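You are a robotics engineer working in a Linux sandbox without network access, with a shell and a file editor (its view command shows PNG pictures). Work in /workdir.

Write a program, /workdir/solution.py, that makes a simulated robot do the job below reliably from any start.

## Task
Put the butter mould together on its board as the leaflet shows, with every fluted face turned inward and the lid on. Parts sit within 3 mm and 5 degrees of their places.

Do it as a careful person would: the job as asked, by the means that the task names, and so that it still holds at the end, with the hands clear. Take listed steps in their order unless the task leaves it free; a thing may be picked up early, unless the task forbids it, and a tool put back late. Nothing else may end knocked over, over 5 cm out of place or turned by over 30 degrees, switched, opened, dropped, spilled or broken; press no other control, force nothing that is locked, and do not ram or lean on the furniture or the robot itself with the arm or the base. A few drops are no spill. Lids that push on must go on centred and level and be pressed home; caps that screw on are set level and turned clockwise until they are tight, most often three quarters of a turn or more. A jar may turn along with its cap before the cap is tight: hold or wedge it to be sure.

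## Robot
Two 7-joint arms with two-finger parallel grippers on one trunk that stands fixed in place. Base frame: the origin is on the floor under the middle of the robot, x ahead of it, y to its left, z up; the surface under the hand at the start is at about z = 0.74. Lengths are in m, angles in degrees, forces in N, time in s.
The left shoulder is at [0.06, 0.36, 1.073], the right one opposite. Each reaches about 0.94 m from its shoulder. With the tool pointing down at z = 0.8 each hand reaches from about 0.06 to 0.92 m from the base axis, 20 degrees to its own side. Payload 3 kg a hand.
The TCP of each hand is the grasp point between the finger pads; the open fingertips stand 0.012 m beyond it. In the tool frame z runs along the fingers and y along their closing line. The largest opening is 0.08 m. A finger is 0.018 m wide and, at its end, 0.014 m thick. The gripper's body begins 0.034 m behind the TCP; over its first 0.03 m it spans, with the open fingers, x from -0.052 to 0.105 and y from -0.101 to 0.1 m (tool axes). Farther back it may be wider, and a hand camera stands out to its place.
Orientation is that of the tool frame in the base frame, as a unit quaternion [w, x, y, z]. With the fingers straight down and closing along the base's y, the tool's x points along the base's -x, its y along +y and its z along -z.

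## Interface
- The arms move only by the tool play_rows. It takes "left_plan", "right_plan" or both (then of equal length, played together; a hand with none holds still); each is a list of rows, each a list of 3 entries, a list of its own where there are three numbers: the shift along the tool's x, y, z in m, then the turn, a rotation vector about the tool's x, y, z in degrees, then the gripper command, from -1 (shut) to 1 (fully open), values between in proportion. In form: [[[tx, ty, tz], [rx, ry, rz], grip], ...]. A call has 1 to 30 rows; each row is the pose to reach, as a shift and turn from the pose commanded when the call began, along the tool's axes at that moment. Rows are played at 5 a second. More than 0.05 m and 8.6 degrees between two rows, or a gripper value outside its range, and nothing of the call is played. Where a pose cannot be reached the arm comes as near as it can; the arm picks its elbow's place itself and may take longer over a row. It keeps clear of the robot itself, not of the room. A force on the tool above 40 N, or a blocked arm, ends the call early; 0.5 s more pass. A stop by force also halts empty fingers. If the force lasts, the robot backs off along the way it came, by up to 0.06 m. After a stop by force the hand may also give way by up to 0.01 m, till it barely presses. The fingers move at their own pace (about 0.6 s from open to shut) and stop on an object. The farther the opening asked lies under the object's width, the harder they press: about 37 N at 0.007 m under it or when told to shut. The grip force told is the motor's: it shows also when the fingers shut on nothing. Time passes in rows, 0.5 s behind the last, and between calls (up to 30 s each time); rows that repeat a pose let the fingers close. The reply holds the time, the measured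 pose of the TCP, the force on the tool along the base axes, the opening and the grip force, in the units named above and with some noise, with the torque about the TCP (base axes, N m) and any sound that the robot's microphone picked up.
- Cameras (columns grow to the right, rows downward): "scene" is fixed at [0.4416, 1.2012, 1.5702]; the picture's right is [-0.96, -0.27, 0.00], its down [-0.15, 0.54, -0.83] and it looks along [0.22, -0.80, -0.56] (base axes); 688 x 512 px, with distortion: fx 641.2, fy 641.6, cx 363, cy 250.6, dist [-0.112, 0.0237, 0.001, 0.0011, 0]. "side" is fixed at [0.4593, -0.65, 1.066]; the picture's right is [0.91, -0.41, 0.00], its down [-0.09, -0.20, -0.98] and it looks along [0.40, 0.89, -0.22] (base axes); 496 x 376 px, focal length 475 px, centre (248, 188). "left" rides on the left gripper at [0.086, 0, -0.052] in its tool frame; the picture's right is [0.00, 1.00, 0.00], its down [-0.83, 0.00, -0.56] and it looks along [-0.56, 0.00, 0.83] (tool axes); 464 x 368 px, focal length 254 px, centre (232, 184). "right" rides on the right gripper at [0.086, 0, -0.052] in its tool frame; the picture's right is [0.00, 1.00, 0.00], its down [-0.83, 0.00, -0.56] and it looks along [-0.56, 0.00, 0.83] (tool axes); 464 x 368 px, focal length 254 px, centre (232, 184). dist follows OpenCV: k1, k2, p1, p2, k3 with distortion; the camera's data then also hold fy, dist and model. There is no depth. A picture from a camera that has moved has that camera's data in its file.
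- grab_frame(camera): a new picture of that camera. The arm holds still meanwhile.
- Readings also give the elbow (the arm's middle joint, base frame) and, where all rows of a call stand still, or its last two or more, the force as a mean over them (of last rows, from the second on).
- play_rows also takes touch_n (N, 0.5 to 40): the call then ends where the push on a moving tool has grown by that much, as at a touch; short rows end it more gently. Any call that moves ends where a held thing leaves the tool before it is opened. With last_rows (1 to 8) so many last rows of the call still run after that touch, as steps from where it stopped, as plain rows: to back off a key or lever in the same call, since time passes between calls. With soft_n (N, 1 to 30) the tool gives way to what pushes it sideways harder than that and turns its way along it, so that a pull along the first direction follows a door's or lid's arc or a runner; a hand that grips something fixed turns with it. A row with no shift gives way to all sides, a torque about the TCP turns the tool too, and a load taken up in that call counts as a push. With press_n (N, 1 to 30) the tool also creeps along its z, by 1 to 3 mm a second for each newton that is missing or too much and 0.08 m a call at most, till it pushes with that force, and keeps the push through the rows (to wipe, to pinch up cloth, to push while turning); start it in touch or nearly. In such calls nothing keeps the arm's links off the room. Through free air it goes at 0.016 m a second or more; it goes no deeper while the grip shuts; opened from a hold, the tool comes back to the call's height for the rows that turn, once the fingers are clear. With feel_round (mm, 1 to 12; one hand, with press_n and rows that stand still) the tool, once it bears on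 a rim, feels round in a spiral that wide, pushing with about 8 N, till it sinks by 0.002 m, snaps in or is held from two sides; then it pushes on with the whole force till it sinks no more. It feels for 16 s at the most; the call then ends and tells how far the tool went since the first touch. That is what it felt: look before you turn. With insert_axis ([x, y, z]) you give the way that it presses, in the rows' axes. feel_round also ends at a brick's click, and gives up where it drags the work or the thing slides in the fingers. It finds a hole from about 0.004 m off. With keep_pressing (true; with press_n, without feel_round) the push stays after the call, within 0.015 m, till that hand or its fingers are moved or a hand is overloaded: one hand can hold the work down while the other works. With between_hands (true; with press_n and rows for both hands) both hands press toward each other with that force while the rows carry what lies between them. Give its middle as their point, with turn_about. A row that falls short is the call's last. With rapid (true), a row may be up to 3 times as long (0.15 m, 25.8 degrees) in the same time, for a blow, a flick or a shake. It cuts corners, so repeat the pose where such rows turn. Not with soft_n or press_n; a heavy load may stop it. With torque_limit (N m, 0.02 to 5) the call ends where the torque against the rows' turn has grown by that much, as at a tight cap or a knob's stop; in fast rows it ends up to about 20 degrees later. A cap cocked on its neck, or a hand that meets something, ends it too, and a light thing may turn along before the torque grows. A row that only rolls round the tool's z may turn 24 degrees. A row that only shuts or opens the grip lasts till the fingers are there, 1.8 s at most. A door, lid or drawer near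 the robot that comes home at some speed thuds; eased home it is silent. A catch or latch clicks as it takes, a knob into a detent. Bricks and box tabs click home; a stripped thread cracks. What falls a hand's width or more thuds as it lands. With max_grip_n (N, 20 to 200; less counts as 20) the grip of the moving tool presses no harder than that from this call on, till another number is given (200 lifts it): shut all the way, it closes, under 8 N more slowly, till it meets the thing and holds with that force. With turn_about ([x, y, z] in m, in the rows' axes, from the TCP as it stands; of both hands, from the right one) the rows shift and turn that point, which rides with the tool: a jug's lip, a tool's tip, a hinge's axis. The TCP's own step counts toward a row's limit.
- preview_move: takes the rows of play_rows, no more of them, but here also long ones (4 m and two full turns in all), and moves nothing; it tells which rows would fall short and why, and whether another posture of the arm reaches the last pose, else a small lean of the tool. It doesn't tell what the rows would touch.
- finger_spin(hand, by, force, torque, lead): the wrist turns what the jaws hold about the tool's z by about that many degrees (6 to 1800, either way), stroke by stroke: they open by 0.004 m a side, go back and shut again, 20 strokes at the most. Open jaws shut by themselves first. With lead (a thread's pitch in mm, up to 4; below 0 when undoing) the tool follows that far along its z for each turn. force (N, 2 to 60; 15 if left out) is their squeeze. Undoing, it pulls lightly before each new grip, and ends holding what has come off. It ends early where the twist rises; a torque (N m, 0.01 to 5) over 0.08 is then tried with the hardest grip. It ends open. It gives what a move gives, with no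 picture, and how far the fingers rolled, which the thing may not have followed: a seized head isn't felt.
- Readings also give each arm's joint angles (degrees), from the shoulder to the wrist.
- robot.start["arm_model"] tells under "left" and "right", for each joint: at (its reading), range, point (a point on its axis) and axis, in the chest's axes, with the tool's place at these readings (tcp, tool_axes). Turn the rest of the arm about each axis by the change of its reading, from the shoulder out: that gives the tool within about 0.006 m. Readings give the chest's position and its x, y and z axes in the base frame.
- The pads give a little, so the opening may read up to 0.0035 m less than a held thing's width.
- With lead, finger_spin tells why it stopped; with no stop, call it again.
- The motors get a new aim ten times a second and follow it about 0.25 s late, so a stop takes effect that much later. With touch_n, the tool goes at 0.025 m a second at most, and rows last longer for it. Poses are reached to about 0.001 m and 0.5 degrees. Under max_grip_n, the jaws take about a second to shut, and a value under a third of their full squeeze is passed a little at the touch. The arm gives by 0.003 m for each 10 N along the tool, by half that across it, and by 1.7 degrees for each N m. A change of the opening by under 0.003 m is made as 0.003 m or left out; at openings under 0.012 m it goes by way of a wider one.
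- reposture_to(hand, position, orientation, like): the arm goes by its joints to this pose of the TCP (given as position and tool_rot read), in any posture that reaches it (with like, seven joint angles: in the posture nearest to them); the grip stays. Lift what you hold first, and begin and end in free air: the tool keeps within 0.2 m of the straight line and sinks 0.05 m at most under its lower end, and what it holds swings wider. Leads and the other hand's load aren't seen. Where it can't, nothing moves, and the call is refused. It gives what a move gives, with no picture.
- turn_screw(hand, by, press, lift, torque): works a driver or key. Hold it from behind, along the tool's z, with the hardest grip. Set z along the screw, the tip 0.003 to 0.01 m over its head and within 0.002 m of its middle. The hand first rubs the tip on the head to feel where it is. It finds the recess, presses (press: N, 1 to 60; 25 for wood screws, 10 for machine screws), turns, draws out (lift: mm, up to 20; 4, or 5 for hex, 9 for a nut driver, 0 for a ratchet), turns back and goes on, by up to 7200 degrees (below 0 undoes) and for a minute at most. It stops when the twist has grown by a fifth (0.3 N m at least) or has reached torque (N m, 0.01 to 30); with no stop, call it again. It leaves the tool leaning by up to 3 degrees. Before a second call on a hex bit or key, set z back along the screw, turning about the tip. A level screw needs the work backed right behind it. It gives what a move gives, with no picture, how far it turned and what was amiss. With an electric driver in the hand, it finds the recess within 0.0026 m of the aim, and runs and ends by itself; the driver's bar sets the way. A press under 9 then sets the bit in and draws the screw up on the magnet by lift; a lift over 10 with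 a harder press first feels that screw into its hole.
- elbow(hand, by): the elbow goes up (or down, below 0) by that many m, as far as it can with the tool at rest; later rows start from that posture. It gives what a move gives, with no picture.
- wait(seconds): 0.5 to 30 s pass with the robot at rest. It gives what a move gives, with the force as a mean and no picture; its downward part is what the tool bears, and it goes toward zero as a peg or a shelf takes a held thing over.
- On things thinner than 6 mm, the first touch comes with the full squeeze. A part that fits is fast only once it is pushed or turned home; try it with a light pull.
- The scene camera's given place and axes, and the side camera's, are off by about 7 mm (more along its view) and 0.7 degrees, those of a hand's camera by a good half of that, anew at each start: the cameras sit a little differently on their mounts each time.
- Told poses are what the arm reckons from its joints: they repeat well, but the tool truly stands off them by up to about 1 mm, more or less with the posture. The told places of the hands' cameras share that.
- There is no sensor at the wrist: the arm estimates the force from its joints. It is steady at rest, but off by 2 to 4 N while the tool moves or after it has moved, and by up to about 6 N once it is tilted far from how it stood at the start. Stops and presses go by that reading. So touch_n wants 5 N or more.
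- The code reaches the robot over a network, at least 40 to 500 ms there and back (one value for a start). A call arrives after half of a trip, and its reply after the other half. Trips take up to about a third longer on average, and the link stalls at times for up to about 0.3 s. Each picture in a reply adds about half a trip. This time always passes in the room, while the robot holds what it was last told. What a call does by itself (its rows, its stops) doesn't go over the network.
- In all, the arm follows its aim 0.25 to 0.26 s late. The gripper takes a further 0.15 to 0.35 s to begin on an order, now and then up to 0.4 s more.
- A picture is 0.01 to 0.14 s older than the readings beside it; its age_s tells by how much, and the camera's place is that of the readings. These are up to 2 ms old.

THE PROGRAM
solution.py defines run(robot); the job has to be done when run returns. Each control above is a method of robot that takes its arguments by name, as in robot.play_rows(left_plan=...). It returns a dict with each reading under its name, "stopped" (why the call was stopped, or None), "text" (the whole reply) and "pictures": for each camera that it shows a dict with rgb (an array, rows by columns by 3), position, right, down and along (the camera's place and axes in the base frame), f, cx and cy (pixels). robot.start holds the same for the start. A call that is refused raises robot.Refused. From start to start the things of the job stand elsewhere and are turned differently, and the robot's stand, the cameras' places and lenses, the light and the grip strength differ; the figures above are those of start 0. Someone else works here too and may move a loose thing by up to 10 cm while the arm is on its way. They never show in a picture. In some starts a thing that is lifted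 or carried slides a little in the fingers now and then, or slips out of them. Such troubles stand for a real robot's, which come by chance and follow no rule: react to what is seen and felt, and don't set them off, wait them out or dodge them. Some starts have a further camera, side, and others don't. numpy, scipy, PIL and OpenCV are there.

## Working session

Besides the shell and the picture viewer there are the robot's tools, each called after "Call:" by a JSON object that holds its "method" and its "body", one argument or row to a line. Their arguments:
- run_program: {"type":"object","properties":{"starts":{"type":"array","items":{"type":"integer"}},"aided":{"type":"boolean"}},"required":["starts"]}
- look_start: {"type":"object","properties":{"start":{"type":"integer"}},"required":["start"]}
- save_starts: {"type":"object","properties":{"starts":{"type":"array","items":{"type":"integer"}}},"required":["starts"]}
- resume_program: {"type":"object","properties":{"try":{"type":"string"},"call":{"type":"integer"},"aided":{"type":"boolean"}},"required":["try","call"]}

Start 0 reads:
time: 0.0
left_position: [0.5353, 0.3373, 1.0467]
left_tool_rot: [0.0, 0.001, 1.0, 0.001]
left_force: [0.0, 0.0, 0.0]
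left_wrist_torque: [0.0, 0.0, 0.0]
left_width: 0.08
left_grasp_force: 0.0
left_joint angles: [1.1, -10.6, 1.6, 134.5, 0.3, 56.1, 2.5]
left_elbow: [0.0829, 0.357, 1.3991]
right_position: [0.5922, -0.1759, 1.0802]
right_tool_rot: [0.0, 0.0, 1.0, 0.0]
right_force: [0.0, 0.0, 0.0]
right_wrist_torque: [0.0, 0.0, 0.0]
right_width: 0.08
right_grasp_force: 0.1
right_joint angles: [14.7, 2.3, 4.5, 114.3, -0.2, 63.4, 19.3]
right_elbow: [0.1501, -0.3299, 1.3848]
chest position: [-0.0, 0.0001, 1.073]
chest axes: [[1.0, 0.0, 0.0], [0.0, 1.0, 0.0], [0.0, 0.0, 1.0]]
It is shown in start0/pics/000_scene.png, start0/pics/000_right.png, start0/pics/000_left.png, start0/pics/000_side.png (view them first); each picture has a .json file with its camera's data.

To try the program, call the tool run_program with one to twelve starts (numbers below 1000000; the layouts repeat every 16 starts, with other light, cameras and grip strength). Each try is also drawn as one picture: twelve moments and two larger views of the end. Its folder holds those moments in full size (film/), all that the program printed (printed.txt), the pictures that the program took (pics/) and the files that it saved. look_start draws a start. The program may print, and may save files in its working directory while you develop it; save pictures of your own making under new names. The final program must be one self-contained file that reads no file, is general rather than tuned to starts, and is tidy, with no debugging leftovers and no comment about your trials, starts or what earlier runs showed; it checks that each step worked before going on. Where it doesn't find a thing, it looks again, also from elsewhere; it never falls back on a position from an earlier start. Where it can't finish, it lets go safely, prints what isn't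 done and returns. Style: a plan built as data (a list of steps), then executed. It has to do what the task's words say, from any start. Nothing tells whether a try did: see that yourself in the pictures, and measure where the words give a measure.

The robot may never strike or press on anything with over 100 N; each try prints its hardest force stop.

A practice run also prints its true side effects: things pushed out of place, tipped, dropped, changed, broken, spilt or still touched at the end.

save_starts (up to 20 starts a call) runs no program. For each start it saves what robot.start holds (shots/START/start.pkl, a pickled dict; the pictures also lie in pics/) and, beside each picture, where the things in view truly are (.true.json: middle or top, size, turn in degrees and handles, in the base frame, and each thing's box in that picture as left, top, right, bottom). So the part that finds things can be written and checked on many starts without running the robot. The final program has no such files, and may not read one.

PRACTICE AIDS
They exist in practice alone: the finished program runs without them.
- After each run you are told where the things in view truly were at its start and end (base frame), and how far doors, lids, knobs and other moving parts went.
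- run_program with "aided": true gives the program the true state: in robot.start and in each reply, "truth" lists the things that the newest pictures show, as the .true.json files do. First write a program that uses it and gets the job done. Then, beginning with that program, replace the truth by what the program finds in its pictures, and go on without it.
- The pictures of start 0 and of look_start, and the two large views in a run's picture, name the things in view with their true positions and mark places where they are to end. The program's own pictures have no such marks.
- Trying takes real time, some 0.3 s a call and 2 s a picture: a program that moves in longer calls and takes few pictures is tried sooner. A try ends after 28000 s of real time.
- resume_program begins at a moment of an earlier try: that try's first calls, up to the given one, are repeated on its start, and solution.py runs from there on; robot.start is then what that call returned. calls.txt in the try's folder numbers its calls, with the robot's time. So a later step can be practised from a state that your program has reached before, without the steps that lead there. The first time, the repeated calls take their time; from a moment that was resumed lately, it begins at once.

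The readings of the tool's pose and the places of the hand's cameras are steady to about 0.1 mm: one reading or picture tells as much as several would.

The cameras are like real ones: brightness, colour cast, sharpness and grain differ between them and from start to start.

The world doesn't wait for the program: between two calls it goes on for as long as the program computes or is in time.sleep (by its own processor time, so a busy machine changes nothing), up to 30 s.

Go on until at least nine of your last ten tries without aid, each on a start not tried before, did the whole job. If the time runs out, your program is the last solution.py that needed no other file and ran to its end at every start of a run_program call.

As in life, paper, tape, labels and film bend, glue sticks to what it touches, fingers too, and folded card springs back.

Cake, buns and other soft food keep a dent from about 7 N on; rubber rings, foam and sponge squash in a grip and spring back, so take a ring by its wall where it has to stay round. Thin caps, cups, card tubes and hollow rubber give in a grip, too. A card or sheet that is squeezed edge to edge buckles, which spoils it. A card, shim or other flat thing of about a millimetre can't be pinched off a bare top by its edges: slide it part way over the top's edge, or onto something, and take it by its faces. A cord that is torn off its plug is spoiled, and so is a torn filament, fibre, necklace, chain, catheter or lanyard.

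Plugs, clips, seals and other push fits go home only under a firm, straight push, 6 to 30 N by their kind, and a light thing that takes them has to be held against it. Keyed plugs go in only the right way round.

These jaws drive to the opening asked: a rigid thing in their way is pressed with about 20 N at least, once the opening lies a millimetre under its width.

```bash
cd /workdir; ls -laR . | head -50; for f in start0/pics/*.json; do echo $f; cat $f; echo; done
```

```text
.:
total 16
drwxr-xr-x  4 agent agent 4096 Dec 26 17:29 .
drwxr-xr-x 22 root  root  4096 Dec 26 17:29 ..
drwxr-xr-x  2 agent agent 4096 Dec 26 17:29 pics
drwxr-xr-x  3 agent agent 4096 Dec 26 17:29 start0

./pics:
total 8
drwxr-xr-x 2 agent agent 4096 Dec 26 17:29 .
drwxr-xr-x 4 agent agent 4096 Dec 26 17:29 ..

./start0:
total 12
drwxr-xr-x 3 agent agent 4096 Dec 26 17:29 .
drwxr-xr-x 4 agent agent 4096 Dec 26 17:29 ..
drwxr-xr-x 2 agent agent 4096 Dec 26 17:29 pics

./start0/pics:
total 1160
drwxr-xr-x 2 agent agent   4096 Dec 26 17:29 .
drwxr-xr-x 3 agent agent   4096 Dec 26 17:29 ..
-rw-r--r-- 1 agent agent    194 Jan  1  1970 000_left.json
-rw-r--r-- 1 agent agent 202609 Jan  1  1970 000_left.png
-rw-r--r-- 1 agent agent    192 Jan  1  1970 000_right.json
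-rw-r--r-- 1 agent agent 234863 Jan  1  1970 000_right.png
-rw-r--r-- 1 agent agent    275 Jan  1  1970 000_scene.json
-rw-r--r-- 1 agent agent 418499 Jan  1  1970 000_scene.png
-rw-r--r-- 1 agent agent    196 Jan  1  1970 000_side.json
-rw-r--r-- 1 agent agent 297776 Jan  1  1970 000_side.png
start0/pics/000_left.json
{"position": [0.4493, 0.3377, 1.0984], "right": [0.0015, 1.0, 0.002], "down": [0.8262, -0.0024, 0.5633], "along": [0.5633, 0.0008, -0.8262], "f": 254.0, "cx": 232.0, "cy": 184.0, "age_s": 0.032}
start0/pics/000_right.json
{"position": [0.506, -0.175, 1.1321], "right": [0.0008, 1.0, 0.0008], "down": [0.8265, -0.0011, 0.563], "along": [0.563, 0.0002, -0.8265], "f": 254.0, "cx": 232.0, "cy": 184.0, "age_s": 0.047}
start0/pics/000_scene.json
{"position": [0.4416, 1.2012, 1.5702], "right": [-0.9628, -0.2703, 0.0], "down": [-0.1507, 0.5368, -0.8302], "along": [0.2244, -0.7993, -0.5575], "f": 641.2, "cx": 363.0, "cy": 250.6, "fy": 641.6, "dist": [-0.112, 0.0237, 0.001, 0.0011, 0], "model": "radial", "age_s": 0.048}
start0/pics/000_side.json
{"position": [0.4593, -0.65, 1.066], "right": [0.9141, -0.4055, 0.0], "down": [-0.0876, -0.1975, -0.9764], "along": [0.3959, 0.8925, -0.2161], "f": 475.4, "cx": 248.0, "cy": 188.0, "age_s": 0.037}
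```

View /workdir/start0/pics/000_scene.png

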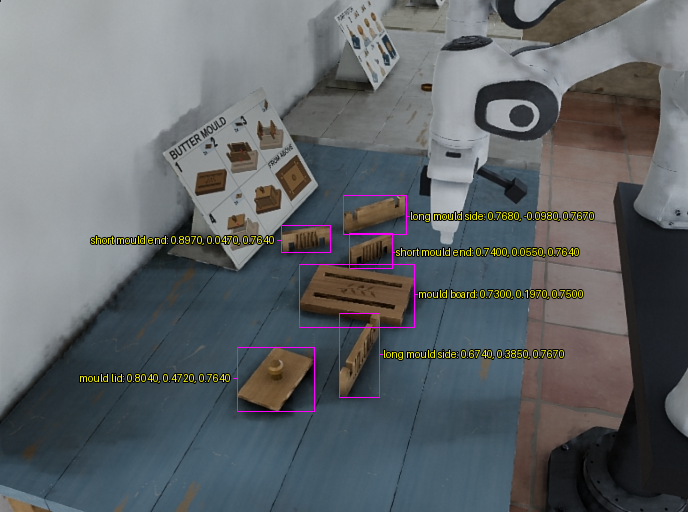

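View /workdir/start0/pics/000_right.png

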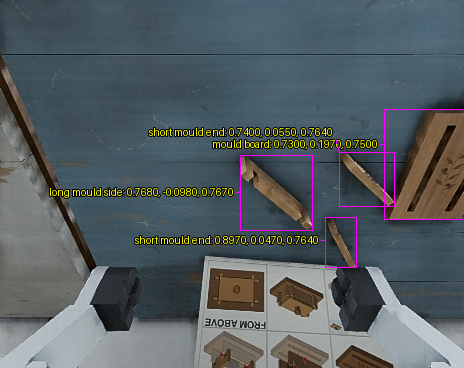

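View /workdir/start0/pics/000_left.png

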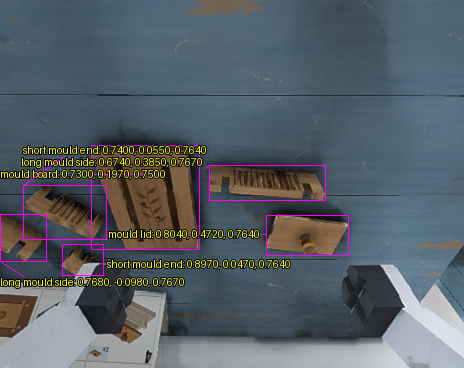

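View /workdir/start0/pics/000_side.png

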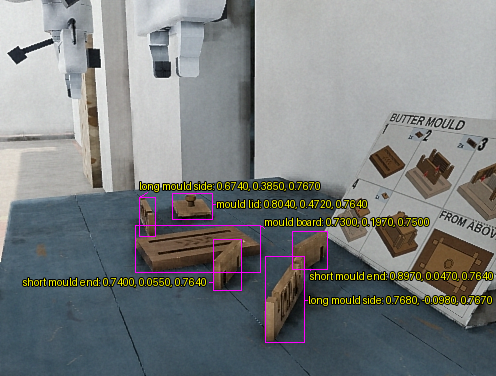

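Call:
{"method": "save_starts", "body": {
  "starts": [0,1,2,3,4,5,6,7,8,9,10,11,12,13,14,15]
}}

```text
shots/0: start.pkl, pics/000_scene.true.json, pics/000_right.true.json, pics/000_left.true.json, pics/000_side.true.json
shots/1: start.pkl, pics/000_scene.true.json, pics/000_right.true.json, pics/000_left.true.json, pics/000_side.true.json
shots/2: start.pkl, pics/000_scene.true.json, pics/000_right.true.json, pics/000_left.true.json, pics/000_side.true.json
shots/3: start.pkl, pics/000_scene.true.json, pics/000_right.true.json, pics/000_left.true.json, pics/000_side.true.json
shots/4: start.pkl, pics/000_scene.true.json, pics/000_right.true.json, pics/000_left.true.json, pics/000_side.true.json
shots/5: start.pkl, pics/000_scene.true.json, pics/000_right.true.json, pics/000_left.true.json, pics/000_side.true.json
shots/6: start.pkl, pics/000_scene.true.json, pics/000_right.true.json, pics/000_left.true.json, pics/000_side.true.json
shots/7: start.pkl, pics/000_scene.true.json, pics/000_right.true.json, pics/000_left.true.json, pics/000_side.true.json
shots/8: start.pkl, pics/000_scene.true.json, pics/000_right.true.json, pics/000_left.true.json, pics/000_side.true.json
shots/9: start.pkl, pics/000_scene.true.json, pics/000_right.true.json, pics/000_left.true.json, pics/000_side.true.json
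shots/10: start.pkl, pics/000_scene.true.json, pics/000_right.true.json, pics/000_left.true.json, pics/000_side.true.json
shots/11: start.pkl, pics/000_scene.true.json, pics/000_right.true.json, pics/000_left.true.json, pics/000_side.true.json
shots/12: start.pkl, pics/000_scene.true.json, pics/000_right.true.json, pics/000_left.true.json, pics/000_side.true.json
shots/13: start.pkl, pics/000_scene.true.json, pics/000_right.true.json, pics/000_left.true.json, pics/000_side.true.json
shots/14: start.pkl, pics/000_scene.true.json, pics/000_right.true.json, pics/000_left.true.json, pics/000_side.true.json
shots/15: start.pkl, pics/000_scene.true.json, pics/000_right.true.json, pics/000_left.true.json, pics/000_side.true.json
```

```bash
cd /workdir; nproc; free -g; python3 -c "
import sys, numpy, scipy, cv2, PIL
print(sys.version, numpy.__version__, scipy.__version__, cv2.__version__, PIL.__version__)"; pip list 2>/dev/null
```

```text
2
               total        used        free      shared  buff/cache   available
Mem:               3           0           3           0           0           3
Swap:              0           0           0
3.13.15 (main, Aug  5 2026, 12:25:43) [GCC 15.3.0] 2.3.5 1.16.1 4.12.0 12.3.0
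```

```bash
cd /workdir; cat shots/0/pics/000_scene.true.json; echo; python3 -c "
import pickle, numpy as np
s=pickle.load(open('shots/0/start.pkl','rb'))
def show(d,ind=0):
    for k,v in d.items():
        if isinstance(v,dict):
            print(' '*ind+str(k)); show(v,ind+2)
        elif isinstance(v,np.ndarray) and v.size>20: print(' '*ind+str(k),v.shape,v.dtype)
        else: print(' '*ind+str(k),repr(v))
show(s)
"; ls shots/*/pics | head -30
```

```text
{"time_s": 0.0, "things": [{"name": "mould board", "centre": [0.73, 0.197, 0.75], "size": [0.21, 0.14, 0.02], "yaw": -179.0, "tilt": 0, "foot_top_z": [0.74, 0.76], "box": [299, 264, 414, 327]}, {"name": "long mould side", "centre": [0.674, 0.385, 0.767], "size": [0.17, 0.012, 0.054], "yaw": -95.0, "tilt": 0, "foot_top_z": [0.74, 0.794], "box": [339, 313, 379, 397]}, {"name": "long mould side", "centre": [0.768, -0.098, 0.767], "size": [0.17, 0.012, 0.054], "yaw": 47.0, "tilt": 0, "foot_top_z": [0.74, 0.794], "box": [343, 195, 406, 234]}, {"name": "short mould end", "centre": [0.897, 0.047, 0.764], "size": [0.112, 0.012, 0.048], "yaw": -149.0, "tilt": 0, "foot_top_z": [0.74, 0.788], "box": [281, 225, 330, 252]}, {"name": "short mould end", "centre": [0.74, 0.055, 0.764], "size": [0.112, 0.012, 0.048], "yaw": -130.0, "tilt": 0, "foot_top_z": [0.74, 0.788], "box": [349, 233, 392, 268]}, {"name": "mould lid", "centre": [0.804, 0.472, 0.764], "size": [0.132, 0.082, 0.048], "yaw": -99.0, "tilt": 0, "foot_top_z": [0.74, 0.788], "box": [237, 347, 314, 411]}]}
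stopped None
text 'time: 0.0\nleft_position: [0.5353, 0.3373, 1.0467]\nleft_tool_rot: [0.0, 0.001, 1.0, 0.001]\nleft_force: [0.0, 0.0, 0.0]\nleft_wrist_torque: [0.0, 0.0, 0.0]\nleft_width: 0.08\nleft_grasp_force: 0.0\nleft_joint angles: [1.1, -10.6, 1.6, 134.5, 0.3, 56.1, 2.5]\nleft_elbow: [0.0829, 0.357, 1.3991]\nright_position: [0.5922, -0.1759, 1.0802]\nright_tool_rot: [0.0, 0.0, 1.0, 0.0]\nright_force: [0.0, 0.0, 0.0]\nright_wrist_torque: [0.0, 0.0, 0.0]\nright_width: 0.08\nright_grasp_force: 0.1\nright_joint angles: [14.7, 2.3, 4.5, 114.3, -0.2, 63.4, 19.3]\nright_elbow: [0.1501, -0.3299, 1.3848]\nchest position: [-0.0, 0.0001, 1.073]\nchest axes: [[1.0, 0.0, 0.0], [0.0, 1.0, 0.0], [0.0, 0.0, 1.0]]'
time 0.0
left_position [0.5353, 0.3373, 1.0467]
left_tool_rot [0.0, 0.001, 1.0, 0.001]
left_force [0.0, 0.0, 0.0]
left_wrist_torque [0.0, 0.0, 0.0]
left_width 0.08
left_grasp_force 0.0
left_joint angles [1.1, -10.6, 1.6, 134.5, 0.3, 56.1, 2.5]
left_elbow [0.0829, 0.357, 1.3991]
right_position [0.5922, -0.1759, 1.0802]
right_tool_rot [0.0, 0.0, 1.0, 0.0]
right_force [0.0, 0.0, 0.0]
right_wrist_torque [0.0, 0.0, 0.0]
right_width 0.08
right_grasp_force 0.1
right_joint angles [14.7, 2.3, 4.5, 114.3, -0.2, 63.4, 19.3]
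right_elbow [0.1501, -0.3299, 1.3848]
chest position [-0.0, 0.0001, 1.073]
chest axes [[1.0, 0.0, 0.0], [0.0, 1.0, 0.0], [0.0, 0.0, 1.0]]
pictures
  scene
    position array([0.4416, 1.2012, 1.5702])
    right array([-0.9628, -0.2703,  0.    ])
    down array([-0.1507,  0.5368, -0.8302])
    along array([ 0.2244, -0.7993, -0.5575])
    f 641.2
    cx 363.0
    cy 250.6
    fy 641.6
    dist array([-0.112 ,  0.0237,  0.001 ,  0.0011,  0.    ])
    model 'radial'
    age_s 0.048
    rgb (512, 688, 3) uint8
  right
    position array([ 0.506 , -0.175 ,  1.1321])
    right array([8.e-04, 1.e+00, 8.e-04])
    down array([ 0.8265, -0.0011,  0.563 ])
    along array([ 5.630e-01,  2.000e-04, -8.265e-01])
    f 254.0
    cx 232.0
    cy 184.0
    age_s 0.047
    rgb (368, 464, 3) uint8
  left
    position array([0.4493, 0.3377, 1.0984])
    right array([0.0015, 1.    , 0.002 ])
    down array([ 0.8262, -0.0024,  0.5633])
    along array([ 5.633e-01,  8.000e-04, -8.262e-01])
    f 254.0
    cx 232.0
    cy 184.0
    age_s 0.032
    rgb (368, 464, 3) uint8
  side
    position array([ 0.4593, -0.65  ,  1.066 ])
    right array([ 0.9141, -0.4055,  0.    ])
    down array([-0.0876, -0.1975, -0.9764])
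    along array([ 0.3959,  0.8925, -0.2161])
    f 475.4
    cx 248.0
    cy 188.0
    age_s 0.037
    rgb (376, 496, 3) uint8
arm_model
  left
    at [1.07, -10.61, 1.64, 134.45, 0.28, 56.12, 2.46]
    range [[-164.0, 164.0], [-99.0, 99.0], [-164.0, 164.0], [6.0, 174.0], [-164.0, 164.0], [-33.0, 179.0], [-209.0, 119.0]]
    point [[0.06, 0.36, 0.0], [0.06, 0.36, 0.0], [0.0018, 0.3611, 0.3106], [0.0828, 0.3572, 0.3258], [0.4473, 0.3409, 0.1804], [0.4473, 0.3409, 0.1804], [0.5353, 0.3371, 0.0735]]
    axis [[0.0, 0.0, -1.0], [0.0186, 0.9998, 0.0], [0.1841, -0.0034, -0.9829], [0.0468, 0.9989, 0.0053], [-0.8297, 0.0359, 0.557], [0.0441, 0.999, 0.0012], [-0.0007, -0.0012, 1.0]]
    slides [False, False, False, False, False, False, False]
    tcp [0.5354, 0.3373, -0.0265]
    tool_axes [[-1.0, 0.0011, -0.0007], [0.0011, 1.0, 0.0012], [0.0007, 0.0012, -1.0]]
  right
    at [14.69, 2.27, 4.46, 114.34, -0.22, 63.37, 19.26]
    range [[-164.0, 164.0], [-99.0, 99.0], [-164.0, 164.0], [6.0, 174.0], [-164.0, 164.0], [-33.0, 179.0], [-209.0, 119.0]]
    point [[0.06, -0.36, 0.0], [0.06, -0.36, 0.0], [0.0721, -0.3568, 0.3158], [0.15, -0.3298, 0.3125], [0.5091, -0.2048, 0.2143], [0.5091, -0.2048, 0.2143], [0.5923, -0.1758, 0.1073]]
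    axis [[0.0, 0.0, 1.0], [-0.2536, 0.9673, 0.0], [0.0383, 0.01, 0.9992], [-0.328, 0.9447, 0.0031], [0.8442, 0.2946, -0.4478], [-0.3296, 0.9441, -0.0003], [0.0004, -0.0001, -1.0]]
    slides [False, False, False, False, False, False, False]
    tcp [0.5923, -0.1758, 0.0073]
    tool_axes [[-1.0, 0.0003, -0.0004], [0.0003, 1.0, -0.0001], [0.0004, -0.0001, -1.0]]
shots/0/pics:
000_left.json
000_left.png
000_left.true.json
000_right.json
000_right.png
000_right.true.json
000_scene.json
000_scene.png
000_scene.true.json
000_side.json
000_side.png
000_side.true.json

shots/1/pics:
000_left.json
000_left.png
000_left.true.json
000_right.json
000_right.png
000_right.true.json
000_scene.json
000_scene.png
000_scene.true.json
000_side.json
000_side.png
000_side.true.json

shots/10/pics:
000_left.json
```

```bash
cd /workdir; mkdir -p dev; cat > dev/overview.py <<'E'
import pickle, json, numpy as np, cv2
ims=[]
for i in range(16):
    s=pickle.load(open(f'shots/{i}/start.pkl','rb'))
    print(i, list(s['pictures']), s['left_position'], s['right_position'], s['chest position'], s['pictures']['scene']['position'], s['pictures']['left']['f'], s['pictures']['left']['rgb'].shape, 'dist' in s['pictures']['left'])
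    for t in json.load(open(f'shots/{i}/pics/000_scene.true.json'))['things']:
        print('    ',t['name'],t['centre'],t['size'],t['yaw'],t['tilt'],t['foot_top_z'])
    ims.append(cv2.resize(s['pictures']['scene']['rgb'],(688,512)))
for k in range(4):
    m=np.vstack([np.hstack(ims[4*k:4*k+2]),np.hstack(ims[4*k+2:4*k+4])])
    cv2.imwrite(f'dev/ov{k}.png',m[...,::-1])
E
python3 dev/overview.py
```

```text
0 ['scene', 'right', 'left', 'side'] [0.5353, 0.3373, 1.0467] [0.5922, -0.1759, 1.0802] [-0.0, 0.0001, 1.073] [0.4416 1.2012 1.5702] 254.0 (368, 464, 3) False
     mould board [0.73, 0.197, 0.75] [0.21, 0.14, 0.02] -179.0 0 [0.74, 0.76]
     long mould side [0.674, 0.385, 0.767] [0.17, 0.012, 0.054] -95.0 0 [0.74, 0.794]
     long mould side [0.768, -0.098, 0.767] [0.17, 0.012, 0.054] 47.0 0 [0.74, 0.794]
     short mould end [0.897, 0.047, 0.764] [0.112, 0.012, 0.048] -149.0 0 [0.74, 0.788]
     short mould end [0.74, 0.055, 0.764] [0.112, 0.012, 0.048] -130.0 0 [0.74, 0.788]
     mould lid [0.804, 0.472, 0.764] [0.132, 0.082, 0.048] -99.0 0 [0.74, 0.788]
1 ['scene', 'right', 'left', 'side'] [0.3965, 0.6111, 0.994] [0.5592, -0.3253, 1.0559] [0.0001, 0.0, 1.0729] [0.7669 0.8706 1.5941] 254.0 (368, 464, 3) False
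     mould board [0.791, -0.039, 0.75] [0.21, 0.14, 0.02] 70.0 0 [0.74, 0.76]
     long mould side [0.769, 0.241, 0.767] [0.17, 0.012, 0.054] -85.0 0 [0.74, 0.794]
     long mould side [0.84, -0.327, 0.767] [0.17, 0.012, 0.054] 87.0 0 [0.74, 0.794]
     short mould end [0.76, -0.341, 0.764] [0.112, 0.012, 0.048] -37.0 0 [0.74, 0.788]
     short mould end [0.607, 0.076, 0.764] [0.112, 0.012, 0.048] 144.0 0 [0.74, 0.788]
     mould lid [0.864, 0.251, 0.764] [0.132, 0.082, 0.048] 107.0 0 [0.74, 0.788]
2 ['scene', 'right', 'left', 'side'] [0.4669, 0.7164, 0.9911] [0.4829, -0.2547, 1.0121] [-0.0001, -0.0, 1.0731] [ 0.1612 -1.2579  1.8341] 254.0 (368, 464, 3) False
     mould board [0.775, 0.024, 0.75] [0.21, 0.14, 0.02] 167.0 0 [0.74, 0.76]
     long mould side [0.845, 0.296, 0.767] [0.17, 0.012, 0.054] -72.0 0 [0.74, 0.794]
     long mould side [0.843, -0.268, 0.767] [0.17, 0.012, 0.054] 80.0 0 [0.74, 0.794]
     short mould end [0.667, -0.188, 0.764] [0.112, 0.012, 0.048] 100.0 0 [0.74, 0.788]
     short mould end [0.549, 0.129, 0.764] [0.112, 0.012, 0.048] 113.0 0 [0.74, 0.788]
     mould lid [0.948, 0.266, 0.764] [0.132, 0.082, 0.048] 88.0 0 [0.74, 0.788]
3 ['scene', 'right', 'left', 'side'] [0.5012, 0.2309, 1.0856] [0.4947, -0.3024, 0.9962] [0.0001, 0.0002, 1.0731] [ 0.4731 -0.5388  1.5538] 254.0 (368, 464, 3) False
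     mould board [0.73, -0.035, 0.75] [0.21, 0.14, 0.02] 162.0 0 [0.74, 0.76]
     long mould side [0.707, 0.238, 0.767] [0.17, 0.012, 0.054] -49.0 0 [0.74, 0.794]
     long mould side [0.786, -0.254, 0.767] [0.17, 0.012, 0.054] 46.0 0 [0.74, 0.794]
     short mould end [0.88, -0.153, 0.764] [0.112, 0.012, 0.048] 87.0 0 [0.74, 0.788]
     short mould end [0.794, 0.153, 0.764] [0.112, 0.012, 0.048] 91.0 0 [0.74, 0.788]
     mould lid [0.921, 0.114, 0.764] [0.132, 0.082, 0.048] 86.0 0 [0.74, 0.788]
4 ['scene', 'right', 'left', 'side'] [0.5282, 0.263, 1.0591] [0.6399, -0.1351, 1.0718] [0.0001, -0.0, 1.0729] [0.3687 1.0129 1.6193] 254.0 (368, 464, 3) False
     mould board [0.711, 0.145, 0.75] [0.21, 0.14, 0.02] -135.0 0 [0.74, 0.76]
     long mould side [0.656, 0.407, 0.767] [0.17, 0.012, 0.054] -114.0 0 [0.74, 0.794]
     long mould side [0.801, -0.107, 0.767] [0.17, 0.012, 0.054] 84.0 0 [0.74, 0.794]
     short mould end [0.593, -0.105, 0.764] [0.112, 0.012, 0.048] 59.0 0 [0.74, 0.788]
     short mould end [0.895, 0.165, 0.764] [0.112, 0.012, 0.048] 105.0 0 [0.74, 0.788]
     mould lid [0.84, 0.372, 0.764] [0.132, 0.082, 0.048] 10.0 0 [0.74, 0.788]
5 ['scene', 'right', 'left', 'side'] [0.4776, 0.2345, 1.0864] [0.5872, -0.2089, 1.0495] [0.0001, 0.0, 1.0729] [0.4751 0.5765 1.6481] 254.0 (368, 464, 3) False
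     mould board [0.707, 0.062, 0.75] [0.21, 0.14, 0.02] -176.0 0 [0.74, 0.76]
     long mould side [0.68, 0.238, 0.767] [0.17, 0.012, 0.054] -110.0 0 [0.74, 0.794]
     long mould side [0.757, -0.129, 0.767] [0.17, 0.012, 0.054] 50.0 0 [0.74, 0.794]
     short mould end [0.609, -0.12, 0.764] [0.112, 0.012, 0.048] 124.0 0 [0.74, 0.788]
     short mould end [0.9, 0.1, 0.764] [0.112, 0.012, 0.048] 38.0 0 [0.74, 0.788]
     mould lid [0.793, 0.382, 0.764] [0.132, 0.082, 0.048] -85.0 0 [0.74, 0.788]
6 ['scene', 'right', 'left', 'side'] [0.58, 0.2948, 1.0179] [0.6227, -0.1489, 1.0385] [-0.0002, 0.0001, 1.0731] [ 1.0583 -0.1817  1.6731] 254.0 (368, 464, 3) False
     mould board [0.724, 0.127, 0.75] [0.21, 0.14, 0.02] 92.0 0 [0.74, 0.76]
     long mould side [0.757, 0.403, 0.767] [0.17, 0.012, 0.054] -80.0 0 [0.74, 0.794]
     long mould side [0.789, -0.144, 0.767] [0.17, 0.012, 0.054] 118.0 0 [0.74, 0.794]
     short mould end [0.656, -0.165, 0.764] [0.112, 0.012, 0.048] 98.0 0 [0.74, 0.788]
     short mould end [0.584, 0.117, 0.764] [0.112, 0.012, 0.048] -85.0 0 [0.74, 0.788]
     mould lid [0.884, 0.412, 0.764] [0.132, 0.082, 0.048] 89.0 0 [0.74, 0.788]
7 ['scene', 'right', 'left', 'side'] [0.4937, 0.2645, 1.0728] [0.6101, -0.2548, 1.0037] [-0.0001, -0.0001, 1.0729] [1.0371 0.3981 1.6232] 254.0 (368, 464, 3) False
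     mould board [0.54, 0.026, 0.75] [0.21, 0.14, 0.02] 45.0 0 [0.74, 0.76]
     long mould side [0.702, 0.123, 0.767] [0.17, 0.012, 0.054] -84.0 0 [0.74, 0.794]
     long mould side [0.857, -0.282, 0.767] [0.17, 0.012, 0.054] 53.0 0 [0.74, 0.794]
     short mould end [0.882, -0.097, 0.764] [0.112, 0.012, 0.048] -103.0 0 [0.74, 0.788]
     short mould end [0.617, 0.309, 0.764] [0.112, 0.012, 0.048] 55.0 0 [0.74, 0.788]
     mould lid [0.81, 0.096, 0.764] [0.132, 0.082, 0.048] -78.0 0 [0.74, 0.788]
8 ['scene', 'right', 'left', 'side'] [0.4946, 0.2487, 1.0725] [0.6063, -0.2176, 1.0288] [0.0001, 0.0001, 1.0731] [0.9779 0.5586 1.6327] 254.0 (368, 464, 3) False
     mould board [0.781, 0.048, 0.75] [0.21, 0.14, 0.02] -76.0 0 [0.74, 0.76]
     long mould side [0.673, 0.33, 0.767] [0.17, 0.012, 0.054] -74.0 0 [0.74, 0.794]
     long mould side [0.765, -0.219, 0.767] [0.17, 0.012, 0.054] 110.0 0 [0.74, 0.794]
     short mould end [0.626, -0.058, 0.764] [0.112, 0.012, 0.048] -85.0 0 [0.74, 0.788]
     short mould end [0.829, 0.228, 0.764] [0.112, 0.012, 0.048] 11.0 0 [0.74, 0.788]
     mould lid [0.951, 0.328, 0.764] [0.132, 0.082, 0.048] 153.0 0 [0.74, 0.788]
9 ['scene', 'right', 'left', 'side'] [0.5918, 0.3567, 1.0587] [0.533, -0.2132, 1.058] [-0.0, -0.0001, 1.0732] [0.9876 0.7287 1.464 ] 254.0 (368, 464, 3) False
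     mould board [0.682, 0.093, 0.75] [0.21, 0.14, 0.02] -38.0 0 [0.74, 0.76]
     long mould side [0.656, 0.359, 0.767] [0.17, 0.012, 0.054] -118.0 0 [0.74, 0.794]
     long mould side [0.694, -0.139, 0.767] [0.17, 0.012, 0.054] 90.0 0 [0.74, 0.794]
     short mould end [0.924, 0.132, 0.764] [0.112, 0.012, 0.048] -124.0 0 [0.74, 0.788]
     short mould end [0.765, 0.286, 0.764] [0.112, 0.012, 0.048] 88.0 0 [0.74, 0.788]
     mould lid [0.905, 0.343, 0.764] [0.132, 0.082, 0.048] -154.0 0 [0.74, 0.788]
10 ['scene', 'right', 'left', 'side'] [0.5472, 0.2507, 1.0494] [0.5772, -0.2637, 1.065] [-0.0001, -0.0, 1.0732] [ 0.1507 -0.8955  1.4964] 254.0 (368, 464, 3) False
     mould board [0.767, 0.016, 0.75] [0.21, 0.14, 0.02] -93.0 0 [0.74, 0.76]
     long mould side [0.671, 0.281, 0.767] [0.17, 0.012, 0.054] -71.0 0 [0.74, 0.794]
     long mould side [0.835, -0.212, 0.767] [0.17, 0.012, 0.054] 97.0 0 [0.74, 0.794]
     short mould end [0.783, -0.194, 0.764] [0.112, 0.012, 0.048] 102.0 0 [0.74, 0.788]
     short mould end [0.606, -0.007, 0.764] [0.112, 0.012, 0.048] -85.0 0 [0.74, 0.788]
     mould lid [0.801, 0.207, 0.764] [0.132, 0.082, 0.048] -87.0 0 [0.74, 0.788]
11 ['scene', 'right', 'left', 'side'] [0.5079, 0.264, 1.0322] [0.5693, -0.2543, 1.0118] [-0.0, 0.0002, 1.0731] [0.4765 0.5863 1.5439] 254.0 (368, 464, 3) False
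     mould board [0.657, 0.071, 0.75] [0.21, 0.14, 0.02] -33.0 0 [0.74, 0.76]
     long mould side [0.631, 0.309, 0.767] [0.17, 0.012, 0.054] -91.0 0 [0.74, 0.794]
     long mould side [0.819, -0.244, 0.767] [0.17, 0.012, 0.054] 62.0 0 [0.74, 0.794]
     short mould end [0.658, -0.193, 0.764] [0.112, 0.012, 0.048] -94.0 0 [0.74, 0.788]
     short mould end [0.707, 0.321, 0.764] [0.112, 0.012, 0.048] 117.0 0 [0.74, 0.788]
     mould lid [0.936, 0.233, 0.764] [0.132, 0.082, 0.048] 164.0 0 [0.74, 0.788]
12 ['scene', 'right', 'left', 'side'] [0.6251, 0.1836, 1.0296] [0.6298, -0.2456, 0.9851] [-0.0001, 0.0003, 1.073] [0.5565 0.748  1.3527] 254.0 (368, 464, 3) False
     mould board [0.807, -0.06, 0.75] [0.21, 0.14, 0.02] -52.0 0 [0.74, 0.76]
     long mould side [0.627, 0.207, 0.767] [0.17, 0.012, 0.054] -82.0 0 [0.74, 0.794]
     long mould side [0.8, -0.285, 0.767] [0.17, 0.012, 0.054] 118.0 0 [0.74, 0.794]
     short mould end [0.561, -0.036, 0.764] [0.112, 0.012, 0.048] -149.0 0 [0.74, 0.788]
     short mould end [0.715, 0.254, 0.764] [0.112, 0.012, 0.048] -79.0 0 [0.74, 0.788]
     mould lid [0.924, 0.246, 0.764] [0.132, 0.082, 0.048] 118.0 0 [0.74, 0.788]
13 ['scene', 'right', 'left', 'side'] [0.5113, 0.1194, 0.9914] [0.5241, -0.2911, 1.034] [0.0001, -0.0001, 1.0728] [0.4069 0.7605 1.3389] 254.0 (368, 464, 3) False
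     mould board [0.587, -0.113, 0.75] [0.21, 0.14, 0.02] 76.0 0 [0.74, 0.76]
     long mould side [0.603, 0.262, 0.767] [0.17, 0.012, 0.054] -74.0 0 [0.74, 0.794]
     long mould side [0.811, -0.224, 0.767] [0.17, 0.012, 0.054] 45.0 0 [0.74, 0.794]
     short mould end [0.768, -0.065, 0.764] [0.112, 0.012, 0.048] -18.0 0 [0.74, 0.788]
     short mould end [0.624, 0.102, 0.764] [0.112, 0.012, 0.048] -77.0 0 [0.74, 0.788]
     mould lid [0.806, 0.322, 0.764] [0.132, 0.082, 0.048] -166.0 0 [0.74, 0.788]
14 ['scene', 'right', 'left', 'side'] [0.4889, 0.2342, 1.0656] [0.5921, -0.2766, 1.0679] [-0.0, 0.0001, 1.073] [0.5037 0.5723 1.6345] 254.0 (368, 464, 3) False
     mould board [0.603, 0.038, 0.75] [0.21, 0.14, 0.02] -55.0 0 [0.74, 0.76]
     long mould side [0.734, 0.293, 0.767] [0.17, 0.012, 0.054] -61.0 0 [0.74, 0.794]
     long mould side [0.699, -0.214, 0.767] [0.17, 0.012, 0.054] 75.0 0 [0.74, 0.794]
     short mould end [0.88, -0.101, 0.764] [0.112, 0.012, 0.048] -63.0 0 [0.74, 0.788]
     short mould end [0.829, 0.203, 0.764] [0.112, 0.012, 0.048] 119.0 0 [0.74, 0.788]
     mould lid [0.855, 0.348, 0.764] [0.132, 0.082, 0.048] 95.0 0 [0.74, 0.788]
15 ['scene', 'right', 'left', 'side'] [0.5837, 0.2159, 1.026] [0.6201, -0.2513, 1.0304] [-0.0001, 0.0002, 1.073] [0.9876 0.5411 1.5674] 254.0 (368, 464, 3) False
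     mould board [0.656, -0.027, 0.75] [0.21, 0.14, 0.02] -11.0 0 [0.74, 0.76]
     long mould side [0.714, 0.169, 0.767] [0.17, 0.012, 0.054] -94.0 0 [0.74, 0.794]
     long mould side [0.759, -0.283, 0.767] [0.17, 0.012, 0.054] 96.0 0 [0.74, 0.794]
     short mould end [0.892, -0.185, 0.764] [0.112, 0.012, 0.048] 128.0 0 [0.74, 0.788]
     short mould end [0.588, 0.194, 0.764] [0.112, 0.012, 0.048] 166.0 0 [0.74, 0.788]
     mould lid [0.817, 0.299, 0.764] [0.132, 0.082, 0.048] 53.0 0 [0.74, 0.788]
```

View /workdir/dev/ov0.png

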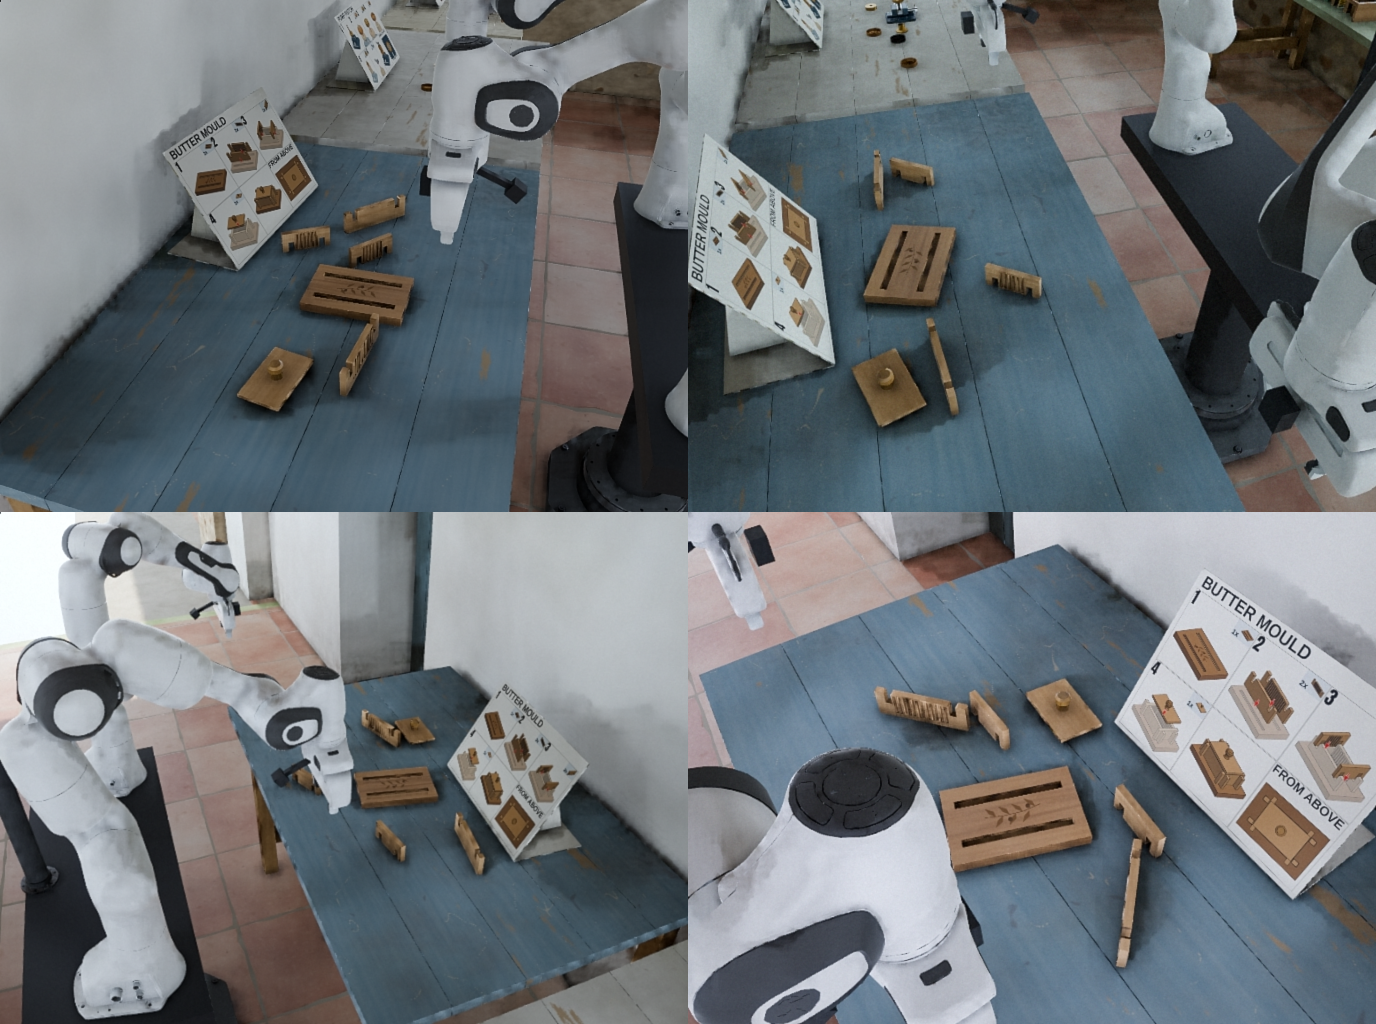

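View /workdir/dev/ov1.png

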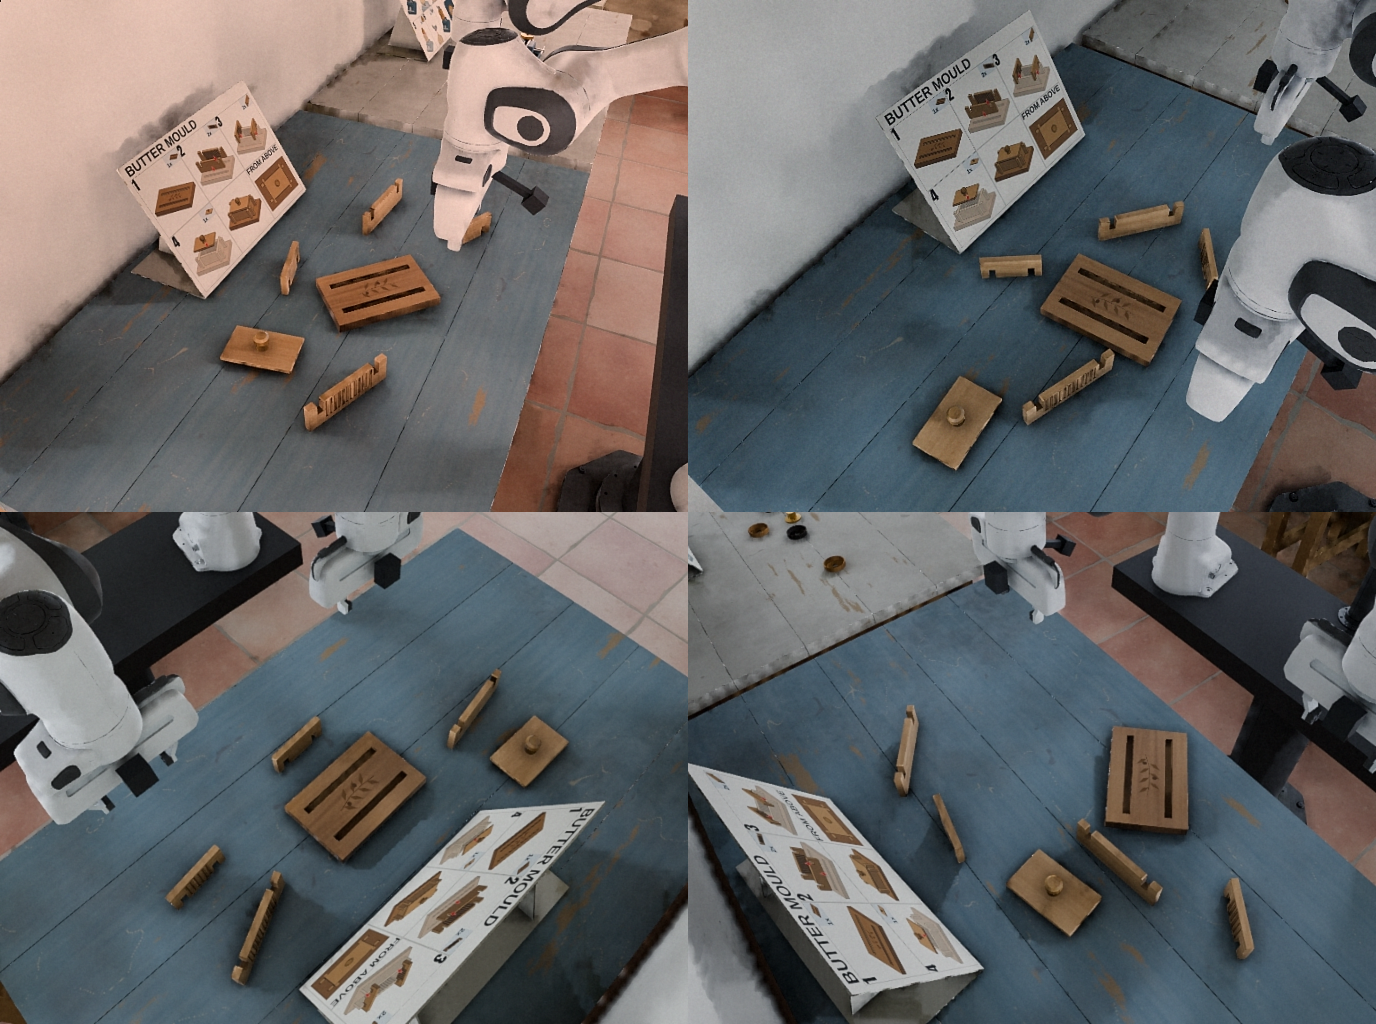

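View /workdir/dev/ov2.png

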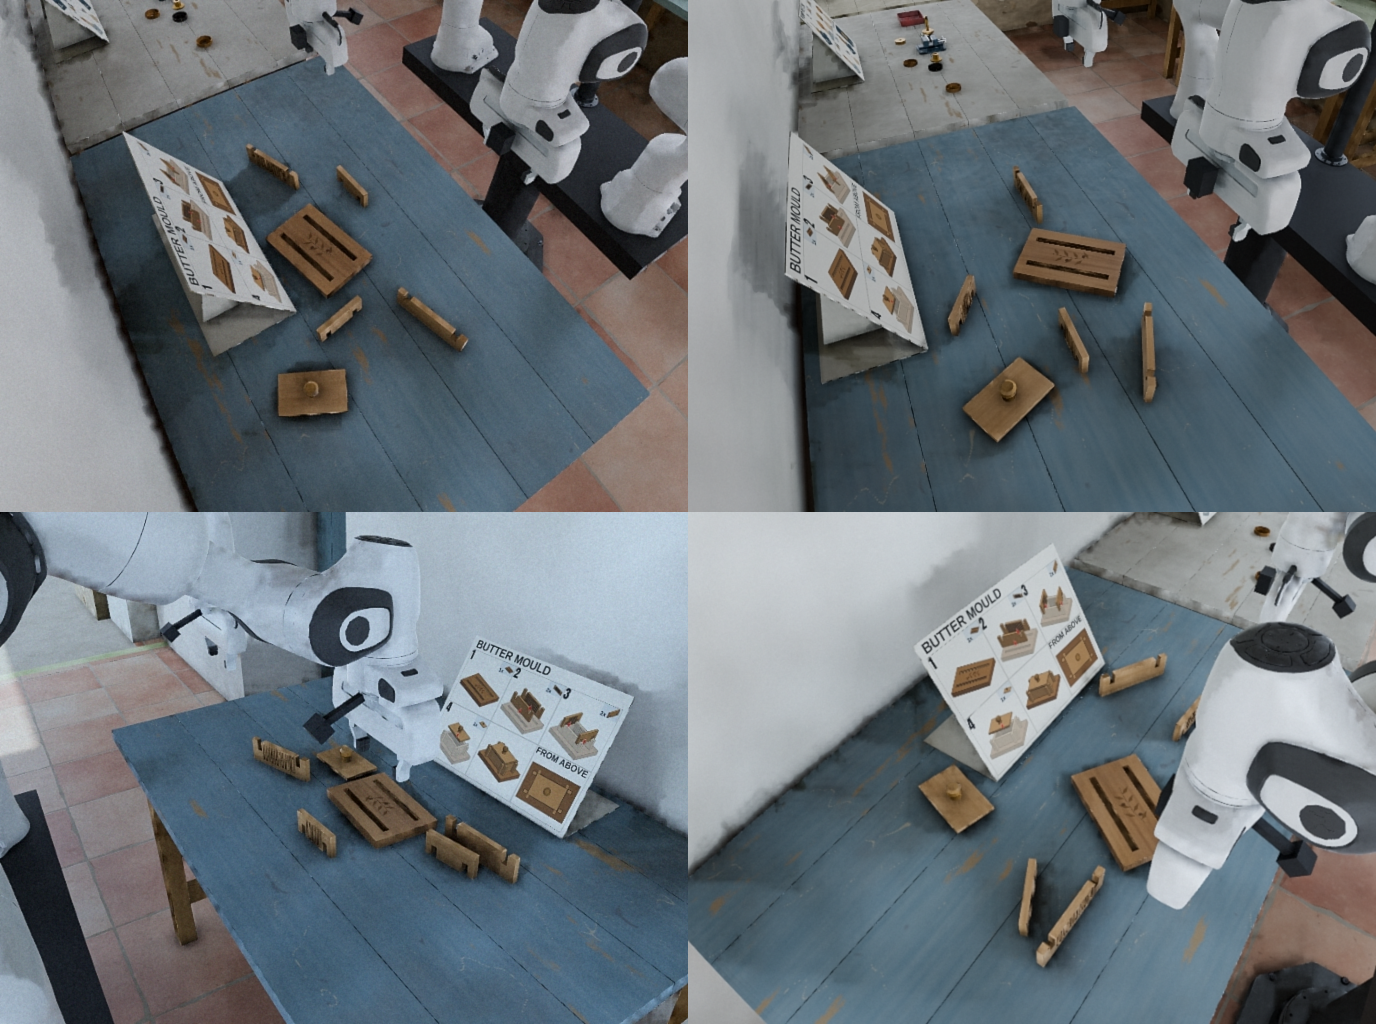

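View /workdir/dev/ov3.png

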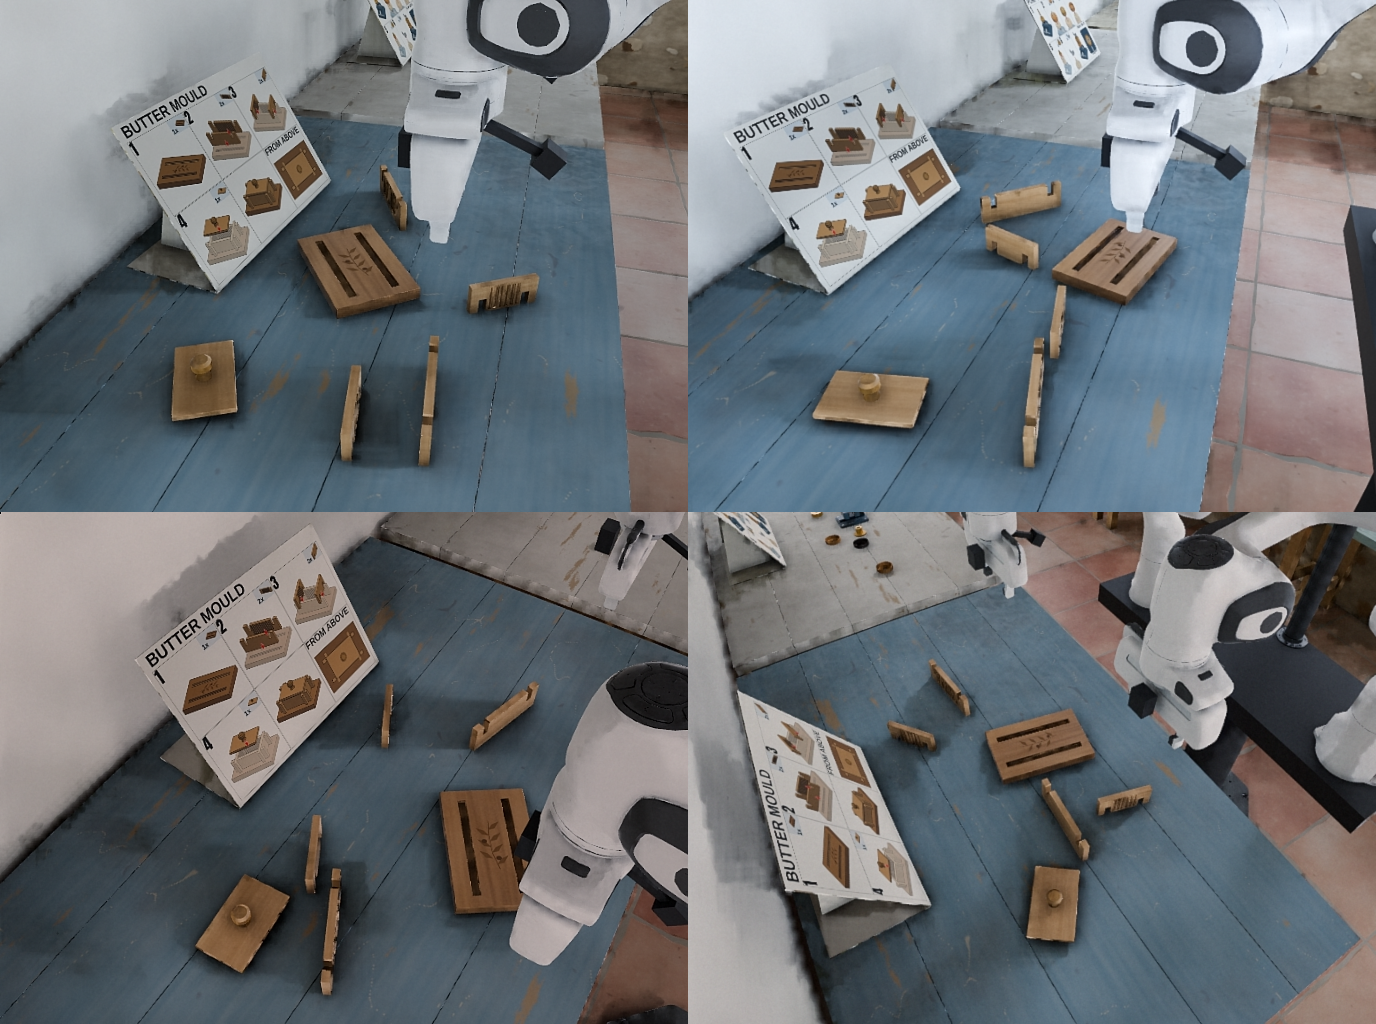

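```bash
cd /workdir; python3 -c "
import pickle, cv2, numpy as np
s=pickle.load(open('shots/3/start.pkl','rb'))
im=s['pictures']['scene']['rgb']
src=np.float32([[513,58],[700,190],[607,386],[426,210]])
H=cv2.getPerspectiveTransform(src,np.float32([[0,0],[1200,0],[1200,900],[0,900]]))
cv2.imwrite('dev/leaf.png',cv2.warpPerspective(im,H,(1200,900),flags=cv2.INTER_CUBIC)[...,::-1])
"
```

```text
(no output)
```

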